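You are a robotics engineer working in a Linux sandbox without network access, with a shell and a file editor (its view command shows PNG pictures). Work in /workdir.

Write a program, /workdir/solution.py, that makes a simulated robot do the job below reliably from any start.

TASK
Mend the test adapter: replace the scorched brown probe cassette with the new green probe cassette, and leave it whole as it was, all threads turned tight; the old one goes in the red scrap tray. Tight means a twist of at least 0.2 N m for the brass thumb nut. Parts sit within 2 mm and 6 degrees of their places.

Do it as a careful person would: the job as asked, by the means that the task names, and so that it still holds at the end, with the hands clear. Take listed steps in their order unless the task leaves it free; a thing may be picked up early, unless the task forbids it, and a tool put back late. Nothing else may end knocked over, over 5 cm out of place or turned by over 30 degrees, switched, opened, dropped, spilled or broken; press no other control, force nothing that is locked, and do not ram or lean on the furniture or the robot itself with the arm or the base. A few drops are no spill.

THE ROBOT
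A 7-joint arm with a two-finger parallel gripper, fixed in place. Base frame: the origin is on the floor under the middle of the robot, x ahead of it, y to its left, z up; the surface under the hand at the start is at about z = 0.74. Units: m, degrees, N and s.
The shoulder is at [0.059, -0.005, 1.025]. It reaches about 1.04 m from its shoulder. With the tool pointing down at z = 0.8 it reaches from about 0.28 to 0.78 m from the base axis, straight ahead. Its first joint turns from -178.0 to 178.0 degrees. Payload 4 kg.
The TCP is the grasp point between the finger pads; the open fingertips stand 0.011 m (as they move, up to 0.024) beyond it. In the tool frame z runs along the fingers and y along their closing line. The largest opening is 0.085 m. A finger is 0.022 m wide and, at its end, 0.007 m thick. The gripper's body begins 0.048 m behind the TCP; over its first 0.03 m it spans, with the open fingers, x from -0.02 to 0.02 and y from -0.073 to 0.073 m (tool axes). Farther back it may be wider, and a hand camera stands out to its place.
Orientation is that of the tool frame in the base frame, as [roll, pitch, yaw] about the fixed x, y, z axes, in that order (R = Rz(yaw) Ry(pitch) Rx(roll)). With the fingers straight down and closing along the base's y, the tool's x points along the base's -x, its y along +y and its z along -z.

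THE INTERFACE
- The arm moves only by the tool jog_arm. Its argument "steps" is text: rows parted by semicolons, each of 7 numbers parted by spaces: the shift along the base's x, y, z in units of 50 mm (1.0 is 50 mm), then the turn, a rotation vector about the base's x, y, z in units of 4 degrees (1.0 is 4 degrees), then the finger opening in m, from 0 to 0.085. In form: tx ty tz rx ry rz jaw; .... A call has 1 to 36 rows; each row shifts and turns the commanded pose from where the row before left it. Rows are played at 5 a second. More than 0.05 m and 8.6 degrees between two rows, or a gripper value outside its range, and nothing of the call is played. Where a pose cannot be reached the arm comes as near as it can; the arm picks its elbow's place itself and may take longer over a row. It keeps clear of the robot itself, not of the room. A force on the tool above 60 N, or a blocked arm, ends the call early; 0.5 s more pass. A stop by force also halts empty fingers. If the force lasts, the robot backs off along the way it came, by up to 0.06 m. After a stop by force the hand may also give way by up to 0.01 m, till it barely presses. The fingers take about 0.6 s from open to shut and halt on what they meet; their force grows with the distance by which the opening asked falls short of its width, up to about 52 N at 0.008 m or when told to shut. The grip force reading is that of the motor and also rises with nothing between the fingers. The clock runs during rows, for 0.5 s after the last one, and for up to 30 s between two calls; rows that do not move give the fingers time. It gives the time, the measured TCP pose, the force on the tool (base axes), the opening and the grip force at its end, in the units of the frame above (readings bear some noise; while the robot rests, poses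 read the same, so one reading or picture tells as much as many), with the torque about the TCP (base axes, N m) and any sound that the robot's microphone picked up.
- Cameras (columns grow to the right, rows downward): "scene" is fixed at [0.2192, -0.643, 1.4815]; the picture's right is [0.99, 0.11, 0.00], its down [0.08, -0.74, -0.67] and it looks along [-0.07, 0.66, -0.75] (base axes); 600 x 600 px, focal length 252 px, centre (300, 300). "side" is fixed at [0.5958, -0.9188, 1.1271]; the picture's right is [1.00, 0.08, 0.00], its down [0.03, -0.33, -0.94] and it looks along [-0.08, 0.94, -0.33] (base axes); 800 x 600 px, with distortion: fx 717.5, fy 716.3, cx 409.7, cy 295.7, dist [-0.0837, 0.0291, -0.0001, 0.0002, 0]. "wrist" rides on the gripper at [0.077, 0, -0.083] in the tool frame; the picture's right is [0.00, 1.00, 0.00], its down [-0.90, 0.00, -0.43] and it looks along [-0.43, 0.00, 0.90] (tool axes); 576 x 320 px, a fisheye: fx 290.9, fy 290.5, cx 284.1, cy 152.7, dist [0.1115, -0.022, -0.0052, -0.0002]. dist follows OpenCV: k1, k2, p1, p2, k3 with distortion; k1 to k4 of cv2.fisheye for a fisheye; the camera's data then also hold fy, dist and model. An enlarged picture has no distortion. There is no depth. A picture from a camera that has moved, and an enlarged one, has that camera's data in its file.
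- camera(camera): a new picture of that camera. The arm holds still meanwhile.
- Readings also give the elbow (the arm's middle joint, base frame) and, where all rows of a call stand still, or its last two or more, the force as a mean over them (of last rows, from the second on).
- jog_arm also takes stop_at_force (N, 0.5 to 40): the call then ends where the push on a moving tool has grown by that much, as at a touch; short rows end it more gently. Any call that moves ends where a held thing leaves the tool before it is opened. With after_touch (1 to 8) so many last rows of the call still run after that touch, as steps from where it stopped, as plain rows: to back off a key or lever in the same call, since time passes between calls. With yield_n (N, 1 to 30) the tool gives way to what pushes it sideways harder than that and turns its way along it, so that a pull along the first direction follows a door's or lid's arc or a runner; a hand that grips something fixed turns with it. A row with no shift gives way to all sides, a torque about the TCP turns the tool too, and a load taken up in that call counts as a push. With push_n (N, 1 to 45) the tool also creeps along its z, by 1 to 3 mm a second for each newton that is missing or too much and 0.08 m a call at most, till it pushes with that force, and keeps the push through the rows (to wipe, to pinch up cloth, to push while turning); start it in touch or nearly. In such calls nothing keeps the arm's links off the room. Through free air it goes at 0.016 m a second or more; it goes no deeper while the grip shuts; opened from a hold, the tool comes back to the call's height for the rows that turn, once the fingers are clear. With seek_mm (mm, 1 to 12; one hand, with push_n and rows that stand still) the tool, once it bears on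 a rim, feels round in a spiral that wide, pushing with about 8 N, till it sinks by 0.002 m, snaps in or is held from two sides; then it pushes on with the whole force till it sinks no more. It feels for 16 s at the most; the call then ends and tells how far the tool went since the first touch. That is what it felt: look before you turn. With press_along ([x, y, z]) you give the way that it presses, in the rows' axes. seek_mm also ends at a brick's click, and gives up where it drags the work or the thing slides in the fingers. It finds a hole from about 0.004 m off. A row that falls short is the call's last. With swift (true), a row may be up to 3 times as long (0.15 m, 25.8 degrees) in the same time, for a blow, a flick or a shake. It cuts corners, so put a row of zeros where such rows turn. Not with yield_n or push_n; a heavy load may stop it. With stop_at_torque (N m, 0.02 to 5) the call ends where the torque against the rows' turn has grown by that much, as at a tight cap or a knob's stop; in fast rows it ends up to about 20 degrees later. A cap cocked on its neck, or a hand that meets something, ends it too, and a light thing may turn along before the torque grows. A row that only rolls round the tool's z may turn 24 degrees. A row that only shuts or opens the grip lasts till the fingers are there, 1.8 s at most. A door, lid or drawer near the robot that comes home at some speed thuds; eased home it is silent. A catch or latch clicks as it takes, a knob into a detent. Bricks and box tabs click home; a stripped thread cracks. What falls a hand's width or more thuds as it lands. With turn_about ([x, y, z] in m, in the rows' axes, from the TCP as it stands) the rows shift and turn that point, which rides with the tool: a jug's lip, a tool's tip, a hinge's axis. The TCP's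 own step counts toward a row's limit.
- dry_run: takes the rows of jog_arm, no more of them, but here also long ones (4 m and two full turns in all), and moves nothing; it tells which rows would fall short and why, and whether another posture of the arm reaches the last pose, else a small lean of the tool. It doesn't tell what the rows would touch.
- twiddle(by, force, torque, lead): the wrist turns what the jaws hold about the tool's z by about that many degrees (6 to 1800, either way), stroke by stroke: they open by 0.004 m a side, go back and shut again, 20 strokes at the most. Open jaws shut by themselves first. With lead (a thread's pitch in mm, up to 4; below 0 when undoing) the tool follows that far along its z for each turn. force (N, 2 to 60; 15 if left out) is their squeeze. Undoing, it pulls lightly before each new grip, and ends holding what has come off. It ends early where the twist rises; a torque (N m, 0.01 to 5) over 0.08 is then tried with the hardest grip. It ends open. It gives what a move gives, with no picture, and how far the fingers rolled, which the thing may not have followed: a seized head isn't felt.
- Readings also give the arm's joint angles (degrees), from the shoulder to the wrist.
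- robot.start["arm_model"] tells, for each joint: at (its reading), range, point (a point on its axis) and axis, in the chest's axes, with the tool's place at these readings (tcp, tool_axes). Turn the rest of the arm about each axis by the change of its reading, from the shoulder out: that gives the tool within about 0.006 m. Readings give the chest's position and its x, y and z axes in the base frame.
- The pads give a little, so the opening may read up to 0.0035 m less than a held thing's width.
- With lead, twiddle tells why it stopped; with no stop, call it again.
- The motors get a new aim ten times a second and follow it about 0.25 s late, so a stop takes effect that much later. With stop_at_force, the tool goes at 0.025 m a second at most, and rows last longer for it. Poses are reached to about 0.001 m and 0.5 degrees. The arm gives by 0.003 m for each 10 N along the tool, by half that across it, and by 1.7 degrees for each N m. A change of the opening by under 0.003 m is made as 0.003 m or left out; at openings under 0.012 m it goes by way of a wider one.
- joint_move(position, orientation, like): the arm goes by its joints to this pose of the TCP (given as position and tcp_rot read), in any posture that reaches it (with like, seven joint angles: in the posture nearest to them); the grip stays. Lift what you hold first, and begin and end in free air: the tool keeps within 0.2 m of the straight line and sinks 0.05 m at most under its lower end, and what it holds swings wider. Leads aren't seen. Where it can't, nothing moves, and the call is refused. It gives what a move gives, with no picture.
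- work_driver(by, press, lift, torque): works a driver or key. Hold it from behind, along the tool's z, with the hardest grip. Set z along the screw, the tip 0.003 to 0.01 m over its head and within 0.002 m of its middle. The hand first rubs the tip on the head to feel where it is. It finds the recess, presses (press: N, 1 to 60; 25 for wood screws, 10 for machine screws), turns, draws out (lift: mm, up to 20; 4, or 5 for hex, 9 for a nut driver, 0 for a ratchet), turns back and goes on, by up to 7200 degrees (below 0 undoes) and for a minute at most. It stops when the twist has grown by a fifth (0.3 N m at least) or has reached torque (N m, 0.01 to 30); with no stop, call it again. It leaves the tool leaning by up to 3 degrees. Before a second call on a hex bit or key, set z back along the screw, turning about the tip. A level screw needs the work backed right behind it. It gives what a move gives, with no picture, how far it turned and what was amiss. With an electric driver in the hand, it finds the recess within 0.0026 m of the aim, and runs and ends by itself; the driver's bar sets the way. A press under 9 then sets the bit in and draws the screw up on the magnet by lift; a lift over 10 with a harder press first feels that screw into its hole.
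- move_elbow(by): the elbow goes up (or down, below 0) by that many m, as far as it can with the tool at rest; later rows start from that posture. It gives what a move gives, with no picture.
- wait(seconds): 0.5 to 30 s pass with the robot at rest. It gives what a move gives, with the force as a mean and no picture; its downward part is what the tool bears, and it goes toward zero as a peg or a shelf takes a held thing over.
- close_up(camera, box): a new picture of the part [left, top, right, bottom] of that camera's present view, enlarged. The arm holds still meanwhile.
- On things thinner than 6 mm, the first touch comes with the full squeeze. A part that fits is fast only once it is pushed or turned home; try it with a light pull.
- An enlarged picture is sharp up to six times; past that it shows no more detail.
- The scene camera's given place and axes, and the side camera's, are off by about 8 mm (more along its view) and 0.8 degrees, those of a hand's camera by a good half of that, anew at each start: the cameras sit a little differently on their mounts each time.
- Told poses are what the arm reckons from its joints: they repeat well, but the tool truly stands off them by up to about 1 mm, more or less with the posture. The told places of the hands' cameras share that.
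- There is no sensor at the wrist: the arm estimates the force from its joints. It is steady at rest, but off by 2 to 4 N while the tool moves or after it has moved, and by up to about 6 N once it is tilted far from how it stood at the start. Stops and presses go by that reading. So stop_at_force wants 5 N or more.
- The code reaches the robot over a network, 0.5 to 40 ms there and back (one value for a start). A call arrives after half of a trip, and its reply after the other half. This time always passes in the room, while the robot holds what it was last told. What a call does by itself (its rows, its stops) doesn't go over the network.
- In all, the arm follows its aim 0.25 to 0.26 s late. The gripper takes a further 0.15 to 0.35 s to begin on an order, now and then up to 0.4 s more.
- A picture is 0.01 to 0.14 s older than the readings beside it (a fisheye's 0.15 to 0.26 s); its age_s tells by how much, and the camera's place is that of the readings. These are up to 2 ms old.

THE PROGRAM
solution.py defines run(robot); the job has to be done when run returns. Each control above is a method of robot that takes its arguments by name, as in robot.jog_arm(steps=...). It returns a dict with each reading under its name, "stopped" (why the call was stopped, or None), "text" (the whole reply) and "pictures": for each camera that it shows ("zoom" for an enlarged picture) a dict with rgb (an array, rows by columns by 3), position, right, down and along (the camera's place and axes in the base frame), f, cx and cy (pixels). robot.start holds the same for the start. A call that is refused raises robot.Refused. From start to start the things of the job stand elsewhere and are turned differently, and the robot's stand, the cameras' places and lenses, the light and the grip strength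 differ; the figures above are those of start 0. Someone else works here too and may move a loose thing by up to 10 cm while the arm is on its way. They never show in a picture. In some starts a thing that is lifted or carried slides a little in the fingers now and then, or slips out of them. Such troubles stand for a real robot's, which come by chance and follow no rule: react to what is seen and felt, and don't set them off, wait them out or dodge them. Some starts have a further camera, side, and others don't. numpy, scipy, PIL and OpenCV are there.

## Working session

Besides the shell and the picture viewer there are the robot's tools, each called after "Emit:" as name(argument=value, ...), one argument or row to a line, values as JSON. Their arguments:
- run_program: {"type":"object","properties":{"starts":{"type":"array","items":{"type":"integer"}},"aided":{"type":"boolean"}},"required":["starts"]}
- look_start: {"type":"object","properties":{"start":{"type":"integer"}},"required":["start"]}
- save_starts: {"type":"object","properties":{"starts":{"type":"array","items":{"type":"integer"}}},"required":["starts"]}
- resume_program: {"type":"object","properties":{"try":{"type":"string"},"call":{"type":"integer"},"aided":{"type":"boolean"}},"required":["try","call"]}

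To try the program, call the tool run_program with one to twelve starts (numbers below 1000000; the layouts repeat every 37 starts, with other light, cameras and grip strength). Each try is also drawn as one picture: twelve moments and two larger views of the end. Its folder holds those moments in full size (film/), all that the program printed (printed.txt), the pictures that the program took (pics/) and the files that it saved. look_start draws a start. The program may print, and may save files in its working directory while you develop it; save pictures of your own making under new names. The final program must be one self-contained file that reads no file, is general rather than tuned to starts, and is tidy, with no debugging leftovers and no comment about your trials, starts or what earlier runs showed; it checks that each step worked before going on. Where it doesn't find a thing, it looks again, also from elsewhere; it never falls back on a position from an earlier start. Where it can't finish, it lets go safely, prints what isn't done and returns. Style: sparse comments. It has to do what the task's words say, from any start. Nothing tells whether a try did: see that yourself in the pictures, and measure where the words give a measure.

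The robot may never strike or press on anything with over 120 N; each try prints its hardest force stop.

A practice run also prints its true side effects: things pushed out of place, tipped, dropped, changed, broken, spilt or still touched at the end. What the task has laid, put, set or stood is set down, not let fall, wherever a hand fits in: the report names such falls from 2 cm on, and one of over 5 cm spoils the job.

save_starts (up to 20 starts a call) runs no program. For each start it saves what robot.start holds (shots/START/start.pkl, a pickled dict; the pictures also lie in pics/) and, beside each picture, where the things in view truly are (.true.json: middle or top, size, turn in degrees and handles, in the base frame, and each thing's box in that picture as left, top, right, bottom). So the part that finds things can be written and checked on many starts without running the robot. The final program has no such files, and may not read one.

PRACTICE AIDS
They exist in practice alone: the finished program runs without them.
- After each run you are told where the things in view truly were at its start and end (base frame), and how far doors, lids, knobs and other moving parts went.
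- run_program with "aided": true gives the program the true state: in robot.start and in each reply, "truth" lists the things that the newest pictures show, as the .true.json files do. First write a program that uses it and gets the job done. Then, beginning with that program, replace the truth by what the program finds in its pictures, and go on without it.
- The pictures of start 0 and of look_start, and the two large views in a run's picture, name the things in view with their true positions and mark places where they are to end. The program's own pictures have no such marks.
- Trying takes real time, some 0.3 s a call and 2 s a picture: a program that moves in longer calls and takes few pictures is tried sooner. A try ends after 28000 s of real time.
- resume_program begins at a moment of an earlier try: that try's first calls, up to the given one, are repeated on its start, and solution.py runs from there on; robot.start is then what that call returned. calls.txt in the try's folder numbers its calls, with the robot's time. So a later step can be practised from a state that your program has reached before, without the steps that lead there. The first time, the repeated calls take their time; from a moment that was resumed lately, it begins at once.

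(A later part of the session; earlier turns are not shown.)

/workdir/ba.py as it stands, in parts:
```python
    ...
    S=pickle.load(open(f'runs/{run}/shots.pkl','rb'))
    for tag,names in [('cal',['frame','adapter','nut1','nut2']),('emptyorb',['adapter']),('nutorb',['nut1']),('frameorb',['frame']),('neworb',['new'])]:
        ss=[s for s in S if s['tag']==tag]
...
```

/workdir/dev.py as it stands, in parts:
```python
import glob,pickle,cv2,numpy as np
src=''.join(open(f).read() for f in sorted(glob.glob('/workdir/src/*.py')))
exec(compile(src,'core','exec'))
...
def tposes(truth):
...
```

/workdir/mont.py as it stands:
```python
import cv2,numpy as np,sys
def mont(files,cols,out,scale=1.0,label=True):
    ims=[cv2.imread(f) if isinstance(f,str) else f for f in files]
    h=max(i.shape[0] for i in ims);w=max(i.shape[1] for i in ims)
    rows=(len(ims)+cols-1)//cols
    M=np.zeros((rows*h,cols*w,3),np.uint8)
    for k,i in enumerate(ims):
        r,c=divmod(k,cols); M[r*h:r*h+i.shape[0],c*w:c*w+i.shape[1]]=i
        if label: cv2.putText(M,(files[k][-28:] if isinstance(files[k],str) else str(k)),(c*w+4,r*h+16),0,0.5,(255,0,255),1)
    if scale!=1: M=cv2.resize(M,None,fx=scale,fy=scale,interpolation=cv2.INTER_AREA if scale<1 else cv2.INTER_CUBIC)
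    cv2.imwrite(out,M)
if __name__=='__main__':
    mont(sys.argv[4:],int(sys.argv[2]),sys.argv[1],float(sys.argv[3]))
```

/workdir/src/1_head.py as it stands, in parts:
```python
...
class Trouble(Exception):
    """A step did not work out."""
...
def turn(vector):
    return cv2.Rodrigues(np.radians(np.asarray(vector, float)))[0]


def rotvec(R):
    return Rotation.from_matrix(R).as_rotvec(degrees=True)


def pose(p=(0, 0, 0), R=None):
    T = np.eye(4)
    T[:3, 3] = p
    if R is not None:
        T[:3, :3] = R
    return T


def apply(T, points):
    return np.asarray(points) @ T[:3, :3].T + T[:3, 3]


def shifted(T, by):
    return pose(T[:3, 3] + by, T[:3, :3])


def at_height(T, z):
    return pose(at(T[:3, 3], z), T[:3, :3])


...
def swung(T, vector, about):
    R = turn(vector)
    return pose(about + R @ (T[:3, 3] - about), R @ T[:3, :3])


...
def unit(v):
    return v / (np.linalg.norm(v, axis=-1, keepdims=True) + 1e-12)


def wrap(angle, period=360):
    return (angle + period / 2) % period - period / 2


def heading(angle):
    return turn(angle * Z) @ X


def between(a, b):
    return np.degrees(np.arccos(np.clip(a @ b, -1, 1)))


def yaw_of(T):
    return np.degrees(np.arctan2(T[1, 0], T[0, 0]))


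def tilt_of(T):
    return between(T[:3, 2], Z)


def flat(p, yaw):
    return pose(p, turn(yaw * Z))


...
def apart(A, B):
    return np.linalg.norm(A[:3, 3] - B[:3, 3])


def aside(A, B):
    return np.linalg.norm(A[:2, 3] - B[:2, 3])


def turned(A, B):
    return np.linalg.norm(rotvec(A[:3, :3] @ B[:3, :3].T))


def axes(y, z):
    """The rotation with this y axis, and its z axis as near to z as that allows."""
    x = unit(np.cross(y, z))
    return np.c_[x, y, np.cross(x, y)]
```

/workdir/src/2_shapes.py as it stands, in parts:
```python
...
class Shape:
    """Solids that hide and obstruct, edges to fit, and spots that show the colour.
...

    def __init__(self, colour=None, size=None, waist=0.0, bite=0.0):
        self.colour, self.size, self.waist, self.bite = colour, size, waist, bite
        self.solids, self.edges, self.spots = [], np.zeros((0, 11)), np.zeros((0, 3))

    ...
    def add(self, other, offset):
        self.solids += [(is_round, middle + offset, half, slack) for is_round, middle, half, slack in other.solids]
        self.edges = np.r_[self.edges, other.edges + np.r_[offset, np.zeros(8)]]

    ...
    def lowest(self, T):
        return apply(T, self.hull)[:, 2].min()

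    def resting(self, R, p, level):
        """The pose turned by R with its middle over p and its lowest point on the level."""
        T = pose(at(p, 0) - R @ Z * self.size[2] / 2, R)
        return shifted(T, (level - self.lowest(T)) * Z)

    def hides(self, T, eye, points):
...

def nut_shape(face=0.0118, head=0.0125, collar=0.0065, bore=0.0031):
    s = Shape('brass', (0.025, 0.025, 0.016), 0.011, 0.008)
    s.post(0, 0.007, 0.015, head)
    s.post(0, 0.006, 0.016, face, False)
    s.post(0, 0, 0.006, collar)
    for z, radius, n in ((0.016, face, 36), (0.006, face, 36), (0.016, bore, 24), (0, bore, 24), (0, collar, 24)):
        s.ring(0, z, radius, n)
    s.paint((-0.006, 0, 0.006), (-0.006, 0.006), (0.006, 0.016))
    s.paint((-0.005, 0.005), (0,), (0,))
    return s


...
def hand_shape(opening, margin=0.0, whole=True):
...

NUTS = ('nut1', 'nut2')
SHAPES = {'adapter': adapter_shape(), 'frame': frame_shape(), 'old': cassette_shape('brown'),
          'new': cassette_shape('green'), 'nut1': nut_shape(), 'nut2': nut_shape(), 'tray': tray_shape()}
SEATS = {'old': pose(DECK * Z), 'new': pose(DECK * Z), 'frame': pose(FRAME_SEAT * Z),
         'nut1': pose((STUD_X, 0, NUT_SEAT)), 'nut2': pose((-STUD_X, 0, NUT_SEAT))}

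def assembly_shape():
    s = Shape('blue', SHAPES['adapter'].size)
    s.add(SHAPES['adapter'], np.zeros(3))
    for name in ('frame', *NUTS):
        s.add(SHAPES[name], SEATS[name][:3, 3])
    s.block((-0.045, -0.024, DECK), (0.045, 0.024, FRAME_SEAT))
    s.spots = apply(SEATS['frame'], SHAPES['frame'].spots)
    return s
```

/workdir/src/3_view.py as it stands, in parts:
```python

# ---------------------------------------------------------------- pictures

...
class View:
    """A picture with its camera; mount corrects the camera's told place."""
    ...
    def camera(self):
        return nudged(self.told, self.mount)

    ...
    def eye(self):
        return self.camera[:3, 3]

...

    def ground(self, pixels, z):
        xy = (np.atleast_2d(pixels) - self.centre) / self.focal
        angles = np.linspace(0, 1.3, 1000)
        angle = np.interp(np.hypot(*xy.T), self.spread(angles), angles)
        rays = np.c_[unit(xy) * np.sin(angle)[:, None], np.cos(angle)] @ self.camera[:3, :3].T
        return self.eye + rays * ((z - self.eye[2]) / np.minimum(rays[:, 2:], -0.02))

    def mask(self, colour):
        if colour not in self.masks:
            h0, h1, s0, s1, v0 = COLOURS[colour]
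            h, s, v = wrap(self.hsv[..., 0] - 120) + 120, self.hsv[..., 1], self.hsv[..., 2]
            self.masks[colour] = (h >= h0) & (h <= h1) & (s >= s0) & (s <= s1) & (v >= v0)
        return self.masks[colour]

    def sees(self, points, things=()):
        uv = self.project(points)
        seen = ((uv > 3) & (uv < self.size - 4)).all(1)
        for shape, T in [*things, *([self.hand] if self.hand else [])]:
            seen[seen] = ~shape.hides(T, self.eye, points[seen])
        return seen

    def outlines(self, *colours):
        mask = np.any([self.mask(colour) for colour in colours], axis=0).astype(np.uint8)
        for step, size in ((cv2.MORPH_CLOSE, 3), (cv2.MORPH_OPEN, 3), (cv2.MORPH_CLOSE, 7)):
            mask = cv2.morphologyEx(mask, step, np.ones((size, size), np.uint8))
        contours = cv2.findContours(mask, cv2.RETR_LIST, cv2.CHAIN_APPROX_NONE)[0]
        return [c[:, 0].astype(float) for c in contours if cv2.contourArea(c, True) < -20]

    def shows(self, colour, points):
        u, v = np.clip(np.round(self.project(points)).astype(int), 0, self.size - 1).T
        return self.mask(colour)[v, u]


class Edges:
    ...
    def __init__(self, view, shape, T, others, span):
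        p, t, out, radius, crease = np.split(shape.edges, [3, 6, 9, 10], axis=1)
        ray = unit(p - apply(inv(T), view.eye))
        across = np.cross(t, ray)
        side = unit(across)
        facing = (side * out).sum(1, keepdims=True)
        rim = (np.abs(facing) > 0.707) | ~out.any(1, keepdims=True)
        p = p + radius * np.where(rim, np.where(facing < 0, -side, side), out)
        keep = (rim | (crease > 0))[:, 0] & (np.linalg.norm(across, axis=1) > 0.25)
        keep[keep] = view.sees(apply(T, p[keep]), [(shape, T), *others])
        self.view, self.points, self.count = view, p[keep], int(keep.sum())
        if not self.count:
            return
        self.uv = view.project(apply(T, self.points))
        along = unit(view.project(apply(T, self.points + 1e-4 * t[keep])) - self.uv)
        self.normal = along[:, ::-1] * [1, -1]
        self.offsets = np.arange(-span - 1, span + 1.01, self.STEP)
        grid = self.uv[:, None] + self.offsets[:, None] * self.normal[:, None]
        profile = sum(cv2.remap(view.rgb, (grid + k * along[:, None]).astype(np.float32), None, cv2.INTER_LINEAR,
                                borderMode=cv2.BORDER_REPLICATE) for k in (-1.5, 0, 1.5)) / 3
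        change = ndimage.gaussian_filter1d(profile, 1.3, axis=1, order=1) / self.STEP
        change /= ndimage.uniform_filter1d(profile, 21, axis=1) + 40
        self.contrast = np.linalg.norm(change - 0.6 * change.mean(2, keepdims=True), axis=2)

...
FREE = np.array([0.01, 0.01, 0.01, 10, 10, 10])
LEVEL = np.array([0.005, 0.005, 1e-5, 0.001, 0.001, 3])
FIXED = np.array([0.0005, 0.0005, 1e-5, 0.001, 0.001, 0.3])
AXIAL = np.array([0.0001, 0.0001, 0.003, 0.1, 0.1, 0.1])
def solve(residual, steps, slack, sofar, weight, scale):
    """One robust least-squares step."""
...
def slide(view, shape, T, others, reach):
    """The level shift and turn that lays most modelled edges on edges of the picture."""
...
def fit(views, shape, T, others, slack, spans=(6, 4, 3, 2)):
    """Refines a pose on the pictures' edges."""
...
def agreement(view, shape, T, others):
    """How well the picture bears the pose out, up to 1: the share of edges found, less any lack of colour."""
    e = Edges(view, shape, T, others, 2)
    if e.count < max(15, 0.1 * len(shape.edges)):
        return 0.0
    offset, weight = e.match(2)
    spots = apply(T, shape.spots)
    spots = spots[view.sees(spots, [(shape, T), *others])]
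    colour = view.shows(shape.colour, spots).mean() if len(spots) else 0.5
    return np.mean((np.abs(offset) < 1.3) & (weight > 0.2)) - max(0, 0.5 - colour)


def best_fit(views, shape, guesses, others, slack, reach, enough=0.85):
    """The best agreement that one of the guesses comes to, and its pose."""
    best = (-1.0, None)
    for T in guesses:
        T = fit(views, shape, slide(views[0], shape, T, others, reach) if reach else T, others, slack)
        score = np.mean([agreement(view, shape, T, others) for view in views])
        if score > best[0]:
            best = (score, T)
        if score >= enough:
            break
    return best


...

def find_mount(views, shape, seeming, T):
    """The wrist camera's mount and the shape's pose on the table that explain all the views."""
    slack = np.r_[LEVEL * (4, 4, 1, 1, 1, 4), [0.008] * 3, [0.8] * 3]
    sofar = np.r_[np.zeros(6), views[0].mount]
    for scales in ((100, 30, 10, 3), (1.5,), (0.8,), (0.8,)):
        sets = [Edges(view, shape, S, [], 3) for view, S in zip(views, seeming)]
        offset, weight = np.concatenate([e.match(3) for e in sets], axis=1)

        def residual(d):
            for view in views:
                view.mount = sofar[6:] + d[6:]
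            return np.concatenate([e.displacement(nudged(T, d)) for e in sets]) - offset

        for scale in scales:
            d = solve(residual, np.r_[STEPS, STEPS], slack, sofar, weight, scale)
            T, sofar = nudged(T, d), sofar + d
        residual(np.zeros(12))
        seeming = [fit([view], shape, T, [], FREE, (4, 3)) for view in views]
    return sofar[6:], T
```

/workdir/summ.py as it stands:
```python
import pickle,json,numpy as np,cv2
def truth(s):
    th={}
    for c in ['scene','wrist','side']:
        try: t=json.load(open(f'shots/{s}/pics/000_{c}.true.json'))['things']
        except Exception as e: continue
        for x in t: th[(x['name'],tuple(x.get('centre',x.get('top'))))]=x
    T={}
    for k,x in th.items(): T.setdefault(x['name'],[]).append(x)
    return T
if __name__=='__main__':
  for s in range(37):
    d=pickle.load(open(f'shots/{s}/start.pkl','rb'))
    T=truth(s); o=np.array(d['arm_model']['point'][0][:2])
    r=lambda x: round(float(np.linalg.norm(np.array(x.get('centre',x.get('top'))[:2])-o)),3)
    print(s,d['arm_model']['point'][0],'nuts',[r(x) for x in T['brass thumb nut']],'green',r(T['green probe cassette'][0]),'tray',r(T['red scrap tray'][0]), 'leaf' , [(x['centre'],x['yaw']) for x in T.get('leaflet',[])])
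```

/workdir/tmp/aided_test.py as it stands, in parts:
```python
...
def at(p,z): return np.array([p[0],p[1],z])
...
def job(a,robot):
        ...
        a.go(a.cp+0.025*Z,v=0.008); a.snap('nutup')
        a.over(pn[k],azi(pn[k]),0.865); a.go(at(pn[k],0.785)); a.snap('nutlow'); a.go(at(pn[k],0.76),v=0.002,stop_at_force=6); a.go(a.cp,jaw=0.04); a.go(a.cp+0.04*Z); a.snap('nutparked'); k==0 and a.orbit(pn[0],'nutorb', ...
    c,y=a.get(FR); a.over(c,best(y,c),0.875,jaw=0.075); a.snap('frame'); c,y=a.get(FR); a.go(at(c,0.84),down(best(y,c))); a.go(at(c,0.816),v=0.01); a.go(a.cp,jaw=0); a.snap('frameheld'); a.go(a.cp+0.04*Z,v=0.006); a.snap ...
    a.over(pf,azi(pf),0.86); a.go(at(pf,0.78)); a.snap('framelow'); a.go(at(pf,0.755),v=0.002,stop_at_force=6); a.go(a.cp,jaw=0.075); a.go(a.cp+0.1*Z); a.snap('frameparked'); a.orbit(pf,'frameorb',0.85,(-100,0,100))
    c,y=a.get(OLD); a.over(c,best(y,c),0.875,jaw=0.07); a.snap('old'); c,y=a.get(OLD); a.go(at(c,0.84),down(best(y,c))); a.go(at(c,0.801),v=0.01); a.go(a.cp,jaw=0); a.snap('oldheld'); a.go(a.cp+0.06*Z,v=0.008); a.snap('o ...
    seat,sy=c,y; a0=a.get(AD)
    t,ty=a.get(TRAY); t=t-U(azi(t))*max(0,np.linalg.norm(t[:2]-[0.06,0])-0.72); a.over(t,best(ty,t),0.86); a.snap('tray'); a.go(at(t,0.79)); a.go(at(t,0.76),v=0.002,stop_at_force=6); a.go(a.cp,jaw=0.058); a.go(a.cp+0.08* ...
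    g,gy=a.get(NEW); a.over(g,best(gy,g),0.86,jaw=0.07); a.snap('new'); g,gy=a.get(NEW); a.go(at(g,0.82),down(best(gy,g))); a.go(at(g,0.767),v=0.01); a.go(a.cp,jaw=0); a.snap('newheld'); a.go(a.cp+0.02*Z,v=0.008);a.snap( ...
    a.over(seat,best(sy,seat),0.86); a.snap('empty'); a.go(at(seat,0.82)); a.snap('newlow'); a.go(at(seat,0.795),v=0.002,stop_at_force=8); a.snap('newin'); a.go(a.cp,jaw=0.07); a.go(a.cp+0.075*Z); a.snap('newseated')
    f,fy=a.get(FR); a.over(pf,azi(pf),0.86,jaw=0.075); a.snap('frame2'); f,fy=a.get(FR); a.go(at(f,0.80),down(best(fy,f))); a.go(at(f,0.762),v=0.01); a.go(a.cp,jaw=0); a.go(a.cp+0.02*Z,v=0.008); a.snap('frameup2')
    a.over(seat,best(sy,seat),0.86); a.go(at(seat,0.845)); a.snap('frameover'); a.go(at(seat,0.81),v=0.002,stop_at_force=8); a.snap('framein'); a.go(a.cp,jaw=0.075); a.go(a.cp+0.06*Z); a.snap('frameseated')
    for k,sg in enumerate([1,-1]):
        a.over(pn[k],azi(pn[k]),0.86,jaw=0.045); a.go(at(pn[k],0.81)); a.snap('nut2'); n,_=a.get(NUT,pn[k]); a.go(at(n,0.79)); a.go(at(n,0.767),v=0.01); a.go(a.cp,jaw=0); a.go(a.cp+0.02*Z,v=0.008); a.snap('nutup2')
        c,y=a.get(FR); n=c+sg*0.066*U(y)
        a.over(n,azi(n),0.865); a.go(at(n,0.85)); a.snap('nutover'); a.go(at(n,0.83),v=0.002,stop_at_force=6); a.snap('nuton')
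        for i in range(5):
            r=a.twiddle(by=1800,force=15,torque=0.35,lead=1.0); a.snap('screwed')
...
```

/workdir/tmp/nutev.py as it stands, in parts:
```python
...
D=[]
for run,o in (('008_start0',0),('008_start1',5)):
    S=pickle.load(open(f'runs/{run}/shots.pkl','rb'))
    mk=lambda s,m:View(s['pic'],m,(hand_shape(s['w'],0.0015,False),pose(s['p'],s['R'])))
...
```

```bash
cd /workdir && cp -r src tmp/src_v0 && python3 - <<'EOF'
import re
s=open('src/2_shapes.py').read()
s=s.replace('''    def __init__(self, colour=None, size=None, waist=0.0, bite=0.0):
        self.colour, self.size, self.waist, self.bite = colour, size, waist, bite
''','''    def __init__(self, colour=None, size=None, waist=0.0, bite=0.0):
        self.colour, self.size, self.waist, self.bite = colour, size, waist, bite
''')
s=s.replace('''def nut_shape(face=0.0118, head=0.0125, collar=0.0065, bore=0.0031):
    s = Shape('brass', (0.025, 0.025, 0.016), 0.011, 0.008)
''','''def nut_shape():
    s = Shape('brass', (0.025, 0.025, 0.016), 0.011, 0.008)
    face, head, collar, bore = 0.0119, 0.0125, 0.0065, 0.0031
''')
i=s.index('def assembly_shape')
s=s[:i]+'''def assembly_shape(parts):
    """The adapter with these parts in their seats."""
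    s = Shape('grey', SHAPES['adapter'].size)
    s.add(SHAPES['adapter'], np.zeros(3))
    s.spots = SHAPES['adapter'].spots
    for name in parts:
        s.add(SHAPES[name], SEATS[name][:3, 3])
    return s
'''
open('src/2_shapes.py','w').write(s)

s=open('src/3_view.py').read()
i=s.index('    def ground(self'); j=s.index('    def mask(self')
s=s[:i]+s[j:]
i=s.index('    def outlines(self'); j=s.index('    def shows(self')
s=s[:i]+s[j:]
s=s.replace('''        self.view, self.points, self.count = view, p[keep], int(keep.sum())
''','''        self.view, self.points, self.count = view, p[keep], int(keep.sum())
        self.lengthwise = np.abs(t[keep, 0]) > 0.7
''')
s=s.replace('''    return np.mean((np.abs(offset) < 1.3) & (weight > 0.2)) - max(0, 0.5 - colour)
''','''    found = (np.abs(offset) < 1.3) & (weight > 0.2)
    groups = [g for g in (found[e.lengthwise], found[~e.lengthwise]) if len(g)]
    return np.average([g.mean() for g in groups], weights=[min(len(g), 20) for g in groups]) - max(0, 0.5 - colour)
''')
i=s.index('def best_fit'); j=s.index('def find_mount')
s=s[:i]+'''def slide_all(views, shape, T, others, reach):
    """Slides the pose in each view, and takes the place where their sight lines meet."""
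    slid = [slide(view, shape, T, others, reach) for view in views]
    across = [np.eye(3) - np.outer(ray, ray) for ray in (unit(S[:3, 3] - v.eye) for S, v in zip(slid, views))]
    miss = sum(A @ (S[:3, 3] - slid[0][:3, 3]) for A, S in zip(across, slid))
    return shifted(slid[0], np.linalg.solve(sum(across) + 0.01 * np.eye(3), miss))


def best_fit(views, shape, guesses, others, slack, reach=0.0, enough=0.85):
    """The best agreement that one of the guesses comes to, and its pose."""
    best = (-1.0, None)
    for T in guesses:
        T = fit(views, shape, slide_all(views, shape, T, others, reach) if reach else T, others, slack)
        score = np.mean([agreement(view, shape, T, others) for view in views])
        if score > best[0]:
            best = (score, T)
        if score >= enough:
            break
    return best


def grid(middle, extent, cell, z):
    ticks = np.arange(-round(extent / cell), round(extent / cell) + 1) * cell
    x, y = np.meshgrid(middle[0] + ticks, middle[1] + ticks, indexing='ij')
    return np.dstack([x, y, np.full(x.shape, z)])


def patches(views, shape, middle, extent, levels):
    """Level poses at which the views show a patch of the shape's colour and outline, the clearest first."""
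    cell, stencils, found = 0.003, {}, []
    below = grid((0, 0), 0.6 * shape.size[0] + 0.01, cell, -0.001)
    for yaw in range(0, 180, 6 if shape.size[0] > shape.size[1] else 180):
        inside = shape.hides(flat((0, 0, 0), yaw), 10 * Z, below.reshape(-1, 3)).reshape(below.shape[:2])
        ring = ndimage.binary_dilation(inside, iterations=4) & ~inside
        stencils[yaw] = np.float32(inside / inside.sum() - ring / ring.sum())
    for level in levels:
        plane = grid(middle, extent, cell, level + shape.size[2] / 2)
        points = plane.reshape(-1, 3)
        seen = np.array([view.sees(points) for view in views])
        shown = seen & [view.shows(shape.colour, points) for view in views]
        share = np.float32(shown.sum(0) / np.maximum(seen.sum(0), 1)).reshape(plane.shape[:2])
        scores = np.array([cv2.filter2D(share, -1, s, borderType=cv2.BORDER_CONSTANT) for s in stencils.values()])
        best = scores.max(0)
        for i, j in np.argwhere((best > 0.25) & (best == ndimage.maximum_filter(best, 9))):
            found.append((best[i, j], flat(at(plane[i, j], level), list(stencils)[scores[:, i, j].argmax()])))
    distinct = []
    for _, T in sorted(found, key=lambda f: -f[0]):
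        if all(aside(T, other) > shape.size[0] for other in distinct):
            distinct.append(T)
    return distinct


'''+s[j:]
open('src/3_view.py','w').write(s)
EOF
cat > src/4_arm.py <<'EOF'

# ---------------------------------------------------------------- the arm

OPEN, CLEAR = 0.085, TABLE + 0.095


class Arm:
    """Moves in polar terms round the first joint: radius, azimuth, height, roll, and leans about two axes."""

    def __init__(self, robot):
        model = robot.start['arm_model']
        base, shoulder, _, elbow, _, wrist, _ = np.array(model['point'])
        self.robot, self.jaw, self.load = robot, OPEN, np.zeros((0, 3))
        self.shoulder = at(base, shoulder[2]) + robot.start['chest position']
        self.upper, self.fore, self.hand = np.linalg.norm([elbow - shoulder, wrist - elbow, model['tcp'] - wrist], axis=1)
        self.read(robot.start)

    def read(self, reply):
        self.T = pose(reply['position'], Rotation.from_euler('xyz', reply['tcp_rot'], degrees=True).as_matrix())
        self.opening, self.joints = reply['gripper_width'], reply['joint angles']
        return reply['stopped'] or ''

    def bearing(self, p):
        """The radius and azimuth of a point, or of an array of them."""
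        x, y = p[..., 0] - self.shoulder[0], p[..., 1] - self.shoulder[1]
        return np.hypot(x, y), np.degrees(np.arctan2(y, x))

    def polar(self, T):
        radius, azimuth = self.bearing(T[:3, 3])
        R = turn(-azimuth * Z) @ T[:3, :3]
        lean = unit(np.cross(-Z, R[:, 2])) * between(-Z, R[:, 2])
        return np.array([radius, azimuth, T[2, 3], yaw_of(turn(-lean) @ R), lean[0], lean[1]])

    def posed(self, radius, azimuth, z, roll=0, sideways=0, inward=0):
        R = turn(azimuth * Z) @ turn((sideways, inward, 0)) @ turn(roll * Z) @ turn(180 * X)
        return pose(at(self.shoulder, z) + radius * heading(azimuth), R)

    def reaches(self, T):
        to_wrist = apply(T, -self.hand * Z) - self.shoulder
        d = np.linalg.norm(to_wrist)
        if not 0.28 < d < self.upper + self.fore - 0.006 or np.hypot(*to_wrist[:2]) < 0.2:
            return False
        bend = np.degrees(np.arccos((d * d + self.fore ** 2 - self.upper ** 2) / (2 * d * self.fore)))
        return between(turn(bend * unit(np.cross(Z, to_wrist))) @ unit(to_wrist), T[:3, 2]) < 108

    def headroom(self, T):
        """How far the hand and its load are over everything on the table."""
        return apply(T, np.r_[HAND_HULL, self.load])[:, 2].min() - CLEAR

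    def aloft(self, T):
        """The pose raised clear of the things, and drawn in as far as the reach needs."""
        T = shifted(T, max(0, -self.headroom(T)) * Z)
        inward = -0.003 * heading(self.bearing(T[:3, 3])[1])
        return next((P for P in (shifted(T, k * inward) for k in range(12)) if self.reaches(P)), T)

    def play(self, steps, force=None):
        """Plays the steps and comes to rest. Tells whether they ran without a touch."""
        guard = {'stop_at_force': force} if force else {}
        rows = [' '.join('%.5f' % v for v in (*step[:3] / 0.05, *step[3:] / 4, self.jaw))
                for step in (*steps, np.zeros(6), np.zeros(6))]
        for i in range(0, len(rows), 36):
            stopped = self.read(self.robot.jog_arm(steps='; '.join(rows[i:i + 36]), **guard))
            if force and 'as much as was asked' in stopped:
                return False
            if stopped:
                raise Trouble(stopped)
        return True

    def go(self, T, pace=0.03, force=None, high=False):
        a, b = self.polar(self.T), self.polar(T)
        a[3] = self.joints[6] + wrap(a[3] - self.joints[6])
        if abs(wrap(b[3] - a[3])) < 5:
            b[3] = a[3] + wrap(b[3] - a[3])
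        count = 1
        while True:
            way = [self.posed(*c) for c in np.linspace(a, b, count + 1)[1:-1]]
            way = [self.T, *(map(self.aloft, way) if high else way), T]
            steps = [np.r_[B[:3, 3] - A[:3, 3], rotvec(B[:3, :3] @ A[:3, :3].T)] for A, B in zip(way, way[1:])]
            excess = max(abs(b[3] - a[3]) / count / 20, (np.linalg.norm(np.reshape(steps, (-1, 2, 3)), axis=2) / (pace, 8)).max())
            if excess <= 1 or count > 150:
                return self.play(steps, force)
            count = int(np.ceil(count * excess))

    def move(self, T, pace=0.03, within=0.002, high=False):
        for _ in range(3):
            self.go(T, pace, high=high)
            if apart(self.T, T) < within and turned(self.T, T) < 0.4 + 500 * within:
                return
        if apart(self.T, T) > 0.003:
            raise Trouble('the arm does not get there')

    def creep(self, T, pace=0.004, force=8):
        """Goes toward T till something is in the way, which a second push must confirm. Tells whether it arrived."""
        for k in range(8):
            before = self.T
            if self.go(T, pace, force):
                return True
            if k and apart(before, self.T) < 0.0008:
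                break
        return False

    def rise(self):
        if self.headroom(self.T) < -0.002:
            self.move(self.aloft(self.T), 0.012, 0.005)

    def travel(self, T, jaw=None):
        self.rise()
        self.jaw = self.jaw if jaw is None else jaw
        self.move(self.aloft(T), high=True)
        if apart(self.T, T) > 0.003 and not self.creep(T, 0.005, 10):
            raise Trouble('something is in the way')

    def grip(self, jaw):
        self.jaw = jaw
        self.play([np.zeros(6)])

    def home(self, azimuth):
        p = self.posed(0.42, azimuth, TABLE + 0.31)[:3, 3]
        self.read(self.robot.joint_move(position=p.tolist(), orientation=[180, 0, float(azimuth)],
                                        like=[float(azimuth), 15, 0, 90, 0, 75, 0]))

    def twiddle(self, by, torque):
        stopped = self.read(self.robot.twiddle(by=float(by), force=15, torque=torque, lead=float(np.sign(by) * PITCH * 1000)))
        self.jaw = 0 if 'still held' in stopped else min(OPEN, self.opening)
        return stopped
EOF
python3 - <<'EOF'
s=open('/workdir/src/2_shapes.py').read()
s=s.replace("NUTS = ('nut1', 'nut2')\n","HAND_HULL = np.r_[hand_shape(0.0).hull, hand_shape(0.085).hull]\nNUTS = ('nut1', 'nut2')\n")
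open('/workdir/src/2_shapes.py','w').write(s)
EOF
cat > tmp/pt.py <<'EOF'
import sys; sys.path.insert(0,'/workdir')
from dev import *
import summ,time
for run in ('008_start0','008_start1','007_start32'):
    S=pickle.load(open(f'runs/{run}/shots.pkl','rb'))
    mk=lambda s:View(s['pic'],np.zeros(6),(hand_shape(s['w'],0.0015,False),pose(s['p'],s['R'])))
    for tag,name in (('cal','frame'),('nutorb','nut1'),('frameorb','frame'),('emptyorb','adapter'),('neworb','new'),('tray','tray'),('intray','tray'),('intray','old'),('old','old'),('newseated','new')):
        ss=[s for s in S if s['tag']==tag]
        if not ss: continue
        ss=[ss[0],ss[-1]] if len(ss)>1 else ss
        P=tposes(ss[-1]['truth'])
        if name=='nut1': name=min([n for n in NUTS if n in P],key=lambda n:P[n][2,3])
        T=P[name]; t=time.time()
        lv=[T[2,3]] if len(ss)==1 else TABLE+np.arange(0,.08,.008)
        M=patches([mk(s) for s in ss],SHAPES[name],T[:3,3]+[.01,.01,0],SHAPES[name].size[0]/2+.06,lv)
        print(run,tag,name,[(np.round((m[:3,3]-T[:3,3])*1e3),round(wrap(yaw_of(m)-yaw_of(T),180))) for m in M],round(time.time()-t,2))
EOF
python3 tmp/pt.py
```

```text
008_start0 cal frame [(array([ 1.,  1., -6.]), -2)] 0.73
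008_start0 nutorb nut2 [(array([1., 1., 0.]), 65)] 0.1
008_start0 frameorb frame [(array([1., 1., 0.]), 2)] 0.62
008_start0 emptyorb adapter [(array([-2.,  1., 16.]), -2)] 1.09
008_start0 neworb new [(array([1., 1., 0.]), 2)] 0.32
008_start0 tray tray [(array([-14., -23.,   0.]), -90)] 0.12
008_start0 intray tray [(array([ 1., -2.,  0.]), 0)] 0.12
008_start0 intray old [(array([ 1., -2.,  0.]), 5)] 0.05
008_start0 old old [(array([1., 1., 0.]), -2)] 0.05
008_start0 newseated new [(array([1., 1., 0.]), -2)] 0.05
008_start1 cal frame [(array([ 4., -5., 10.]), -3)] 0.56
008_start1 nutorb nut2 [(array([ 1., -2.,  0.]), -20), (array([-14.,  19.,  56.]), -20)] 0.07
008_start1 frameorb frame [(array([ 1., -2.,  0.]), 0)] 0.55
008_start1 emptyorb adapter [(array([-8.,  4., 32.]), -3)] 1.09
008_start1 neworb new [(array([ 4., -8., 32.]), 2)] 0.33
008_start1 tray tray [(array([  1., -41.,   0.]), 72)] 0.11
008_start1 intray tray [(array([ -2., -29.,   0.]), -90)] 0.11
008_start1 intray old [(array([-11., -26.,   0.]), -90)] 0.05
008_start1 old old [(array([13., 10.,  0.]), 33)] 0.05
008_start1 newseated new [(array([ 1., 10.,  0.]), -3)] 0.05
007_start32 cal frame [(array([1., 1., 2.]), -2)] 0.71
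007_start32 tray tray [(array([  7., -23.,   0.]), -87)] 0.15
007_start32 intray tray [(array([ 16., -14.,   0.]), -87)] 0.15
007_start32 intray old [(array([-8.,  4.,  0.]), -3)] 0.07
007_start32 old old [(array([-5.,  1.,  0.]), -2)] 0.07
007_start32 newseated new [(array([-2., -2.,  0.]), -2)] 0.07
```

```bash
cd /workdir && cat > src/5_bench.py <<'EOF'


# ---------------------------------------------------------------- the bench

LEVELS = TABLE + np.arange(0, 0.08, 0.01)


class Bench:
    """What is known of the things, and the looking that tells it.

    Each thing's place is kept relative to what bears it: the table, the adapter, the tray or the hand.
    """

    def __init__(self, arm):
        self.arm, self.mount, self.lost = arm, np.zeros(6), set()
        self.places = {name: ('adapter', SEATS[name]) for name in ('old', 'frame', *NUTS)}
        cells = grid(arm.shoulder, 1.1, 0.01, TABLE)
        self.cells, self.radii = cells, arm.bearing(cells)[0]
        self.bare, self.ever_bare, self.open = np.zeros((3, *self.radii.shape), bool)
        self.azimuth = 0.0

    def where(self, name):
        if name in ('table', 'hand'):
            return self.arm.T if name == 'hand' else np.eye(4)
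        bearer, T = self.places[name]
        return self.where(bearer) @ T

    def put(self, name, T, bearer='table'):
        self.places[name] = (bearer, inv(self.where(bearer)) @ T)
        self.lost.discard(name)
        self.arm.load = apply(self.places[name][1], SHAPES[name].hull) if bearer == 'hand' else self.arm.load
        if not self.on('hand'):
            self.arm.load = np.zeros((0, 3))

    def lose(self, name):
        self.put(name, self.where(name) if name in self.places else self.arm.T)
        self.lost.add(name)

    def on(self, bearer):
        return [name for name, place in self.places.items() if place[0] == bearer]

    def known(self):
        placed = {'table', 'hand', *self.places} - self.lost
        return [name for name, (bearer, _) in self.places.items() if name in placed and bearer in placed]

    def others(self, *names):
        return [(SHAPES[name], self.where(name)) for name in self.known() if name not in names]

    def rise_of(self, name):
        """How far a part on the adapter stands over its seat."""
        return self.places[name][1][2, 3] - SEATS[name][2, 3]

    def cell(self, points):
        index = np.round((points[..., :2] - self.cells[0, 0, :2]) / 0.01).astype(int)
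        return tuple(np.clip(index, 0, len(self.cells) - 1).T)

    # Choosing a pose for the hand

    def choose(self, options, allowed=lambda T, *rest: True):
        """The best of the options (cost, tool pose, ...) that is within reach and allowed, less its cost."""
        ranked = []
        for cost, T, *rest in options:
            _, _, _, roll, *lean = self.arm.polar(T)
            if abs(roll) < 150 and self.arm.reaches(T) and self.arm.reaches(shifted(T, 0.03 * Z)):
                unknown = 1 - self.open[self.cell(apply(T, HAND_HULL))].mean()
                ranked.append((cost + (roll / 120) ** 2 + np.hypot(*lean) / 10 + 20 * unknown, len(ranked), T, *rest))
        for _, _, *option in sorted(ranked):
            if allowed(*option):
                return option
        raise Trouble('no way to reach it')

    # Pictures

    def look(self, wide=False):
        robot, arm = self.arm.robot, self.arm
        if wide:
            picture = robot.camera(camera='wrist')['pictures']['wrist']
        else:
            picture = robot.close_up(camera='wrist', box=[124, 0, 444, 320])['pictures']['zoom']
        view = View(picture, self.mount, (hand_shape(arm.opening, 0.0015, False), arm.T))
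        if wide:
            self.chart(view)
        return view

    def chart(self, view):
        """Notes where the table is bare. The open part of it takes in the things on it, but nothing as big as the leaflet."""
        points = self.cells.reshape(-1, 3)
        seen = view.sees(points, self.others())
        self.bare.flat[np.flatnonzero(seen)] = view.shows('table', points[seen])
        self.ever_bare |= ndimage.binary_opening(self.bare)
        distance = ndimage.distance_transform_edt
        self.open = (distance(distance(~self.ever_bare) <= 10) > 10) | (self.radii < 0.45)

    def view_of(self, p, rolls=(0,), distance=0.09, wide=False):
        """A picture with the fingers aimed at a point."""
        radius, azimuth = self.arm.bearing(p)

        def options():
            for roll, lean in product(rolls, range(0, 50, 5)):
                T = self.arm.posed(radius, azimuth, p[2], roll, 0, -lean)
                T = shifted(T, -distance * T[:3, 2])
                yield 0, shifted(T, max(0, -self.arm.headroom(T)) * T[:3, 2] / T[2, 2])

        self.arm.travel(*self.choose(options()), jaw=OPEN)
        return self.look(wide)

    def overview(self, azimuths, lean=35):
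        views = []
        for azimuth in azimuths:
            self.arm.travel(self.arm.posed(0.45, self.azimuth + azimuth, TABLE + 0.33, 0, 0, -lean), jaw=OPEN)
            views.append(self.look(wide=True))
        return views

    # Measuring things near where they should be

    def track(self, name, view, least=0.55):
        """Measures a thing anew; tells whether the view shows it about where it was."""
        if name == 'adapter':
            parts = [part for part in self.on('adapter') if part not in NUTS]
            shape, others = assembly_shape(parts), self.others(name, *parts)
        else:
            shape, others = SHAPES[name], self.others(name)
        T, bearer = self.where(name), self.places[name][0]
        if bearer == 'adapter':
            guesses = [T] + [shifted(SEATS[name], k * 0.002 * Z) for k in range(5)] * (name in NUTS)
            guesses[1:] = [self.where('adapter') @ seat for seat in guesses[1:]]
            score, T = best_fit([view], shape, guesses, others, AXIAL, enough=0.75)
        else:
            score, T = best_fit([view], shape, [T], others, LEVEL if abs(T[2, 2]) > 0.999 else STILL, 0.012)
        if score >= least:
            self.put(name, T, bearer)
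        return score >= least

    def feel(self, view):
        """Measures how the held thing sits between the pads; tells by how much it has shifted there."""
        name, = self.on('hand')
        T = self.where(name)
        waist = apply(T, SHAPES[name].waist * Z)
        slips = product((0, 0.003, 0.006, 0.009), (0, 5, -5, 12, -12, 20, -20))
        guesses = [shifted(swung(T, angle * T[:3, 1], waist), -drop * Z) for drop, angle in slips]
        slack = np.array([0.0006 if name in NUTS else 0.003, 0.0003, 0.003, 0.5, 4, 0.5])
        score, held = best_fit([view], SHAPES[name], guesses, self.others(name), slack, enough=0.6)
        if score < 0.3:
            raise Trouble(f'the {LABELS[name]} does not show in the fingers')
        self.put(name, held, 'hand')
        return apart(held, T)

    def locate(self, name):
        if name in self.lost or not self.track(name, self.view_of(self.where(name)[:3, 3], (-40, 0, 40), 0.12)):
            self.search(name)

    # Searching

    def sightings(self, name, views, middle, extent, levels=LEVELS):
        """Rough poses on the open table at which the views may show the thing."""
        if name == 'adapter' and 'frame' in self.on('adapter'):
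            found = [at_height(T, TABLE) for T in patches(views, SHAPES['frame'], middle, extent, [TABLE + FRAME_SEAT])]
        else:
            found = patches(views, SHAPES[name], middle, extent, [TABLE] if name in ('adapter', 'tray') else levels)
        twins = [self.where(other) for other in NUTS if name in NUTS and other != name and other in self.known()]
        return [T for T in found if self.open[self.cell(T[:3, 3])] and all(aside(T, twin) > 0.02 for twin in twins)]

    def search(self, name):
        """Looks for a thing round its last place, then all over the table."""
        self.lose(name)
        last = at(self.where(name)[:3, 3], TABLE + 0.02)
        middle = self.arm.posed(0.55, self.azimuth, TABLE)[:3, 3]
        for scan, about, extent in (
                (lambda: [self.view_of(last, (roll,), 0.2, True) for roll in (-50, 50)], last, 0.25),
                (lambda: self.overview((-30, 0, 30)), middle, 0.5),
                (lambda: self.overview((60, 20, -20, -60), 25), middle, 0.7)):
            if any(self.recognise(name, T) for T in self.sightings(name, scan(), about, extent)[:3]):
                return
        raise Trouble(f'the {LABELS[name]} is not to be seen')

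    def recognise(self, name, rough):
        """Looks at a sighting from two sides, and works out how the thing lies there."""
        parts = [part for part in self.on(name) if name == 'adapter']
        shape, others = assembly_shape(parts) if name == 'adapter' else SHAPES[name], self.others(name)
        middle = apply(rough, shape.size[2] / 2 * Z)
        try:
            views = [self.view_of(middle, (roll, roll * 0.7), 0.06 + 0.5 * shape.size[0]) for roll in (-80, 80)]
        except Trouble:
            return False
        extent = 0.05 + shape.size[0] / 2
        spots = [T for levels in (LEVELS, [TABLE]) for T in self.sightings(name, views, middle, extent, levels)[:1]]
        lift = pose(shape.size[2] / 2 * Z)
        guesses = [T @ lift @ pose(R=turn(tilt)) @ inv(lift) for tilt in TILTS[name] for T in spots]
        score, T = best_fit(views, shape, guesses, others, FREE, 0.012, 0.8)
        if score < 0.4:
            return False
        if between(T[:3, 2] * np.sign(T[2, 2]), Z) < (10 if name in NUTS else 2):
            level = TABLE if abs(shape.lowest(T) - TABLE) < 0.004 else None
            R = axes(unit(at(T[:3, 1], 0)), np.sign(T[2, 2]) * Z)
            T = shape.resting(R, apply(T, shape.size[2] / 2 * Z), level) if level else pose(T[:3, 3], R)
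            T = fit(views, shape, T, others, LEVEL)
        if T[:3, 0] @ self.where(name)[:3, 0] < 0:
            T = T @ flat((0, 0, 0), 180)
        self.put(name, T, self.bearer_of(name, T))
        return True

    def bearer_of(self, name, T):
        if name in SEATS and 'adapter' in self.known():
            seat = self.where('adapter') @ SEATS[name]
            square = name in NUTS or abs(wrap(yaw_of(T) - yaw_of(seat), 180)) < 3
            if aside(T, seat) < 0.002 and tilt_of(T) < 3 and square and T[2, 3] - seat[2, 3] < 0.002 + THREAD * (name in NUTS):
                return 'adapter'
        if name == 'old' and 'tray' in self.known():
            if (np.abs(apply(inv(self.where('tray')) @ T, SHAPES[name].hull)) < (0.075, 0.055, 0.045)).all():
                return 'tray'
        return 'table'

    def survey(self):
        """Finds the table and the things on it, and measures the wrist camera's mount on the adapter."""
        arm = self.arm
        self.lost |= {'adapter', 'new', 'tray'}
        for picture in arm.robot.start['pictures'].values():
            self.chart(View(picture))
        near = self.cells[self.ever_bare & (self.radii < 0.7)]
        self.azimuth = np.median(arm.bearing(near if len(near) else arm.T[:3, 3])[1])
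        arm.rise()
        arm.home(self.azimuth)
        middle = arm.posed(0.55, self.azimuth, TABLE)[:3, 3]
        for azimuths, lean in (((0, -30, 30), 35), ((60, 20, -20, -60), 25)):
            views = self.overview(azimuths, lean)
            if any(self.calibrate(T) for T in self.sightings('adapter', views, middle, 0.6)[:2]):
                break
        else:
            raise Trouble('the test adapter is not to be seen')
        for view in views:
            view.mount = self.mount
        for name in ('new', 'tray'):
            for T in self.sightings(name, views, middle, 0.6, [TABLE])[:1]:
                self.put(name, T)
            if name in self.lost:
                self.search(name)

    def calibrate(self, rough):
        parts = self.on('adapter')
        shape = assembly_shape(parts)
        top = apply(rough, NUT_SEAT * Z)
        along = 0.03 * rough[:3, 0]
        views, seeming = [], []
        for offset, rolls, distance in ((0, (0,), 0.13), (along, (-100, -70), 0.09), (-along, (100, 70), 0.09), (0, (40,), 0.2)):
            view = self.view_of(top + offset, rolls, distance)
            guesses = [at_height(T, TABLE + dz) for dz in (0, 0.006, -0.006, 0.012, -0.012)
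                       for T in patches([view], SHAPES['frame'], top, 0.12, [TABLE + FRAME_SEAT + dz])[:1]]
            score, T = best_fit([view], shape, guesses, [], FREE, 0.012, 0.75)
            if score > 0.5:
                views.append(view)
                seeming.append(T if T[:3, 0] @ rough[:3, 0] > 0 else T @ flat((0, 0, 0), 180))
        if len(views) < 3:
            return False
        mount, T = find_mount(views, shape, seeming, flat(at(seeming[0][:3, 3], TABLE), yaw_of(seeming[0])))
        if min(agreement(view, shape, T, []) for view in views) < 0.6:
            return False
        self.mount = mount
        self.put('adapter', T)
        return True
EOF
python3 - <<'EOF'
s=open('/workdir/src/2_shapes.py').read()
s=s.replace('''

def assembly_shape''','''LABELS = {'adapter': 'test adapter', 'frame': 'clamping frame', 'old': 'brown cassette', 'new': 'green cassette',
          'nut1': 'thumb nut', 'nut2': 'thumb nut', 'tray': 'scrap tray'}

# The ways in which a thing may lie, as turns from upright.
ASKEW = [0 * X, *(k * a for k in (8, -8, 18, -18) for a in (X, Y))]
TUMBLED = [0 * X, 180 * X, *(k * heading(a) for k in (47, 90, 20) for a in range(0, 360, 30))]
TILTS = {'adapter': ASKEW[:1], 'tray': ASKEW[:1], 'frame': ASKEW, 'old': ASKEW, 'new': ASKEW, 'nut1': TUMBLED, 'nut2': TUMBLED}


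def assembly_shape''')
open('/workdir/src/2_shapes.py','w').write(s)
s=open('/workdir/src/3_view.py').read()
s=s.replace("FIXED = np.array([0.0005, 0.0005, 1e-5, 0.001, 0.001, 0.3])","STILL = np.array([0.0005, 0.0005, 0.0005, 1, 1, 1])")
open('/workdir/src/3_view.py','w').write(s)
EOF
```

```text
(no output)
```

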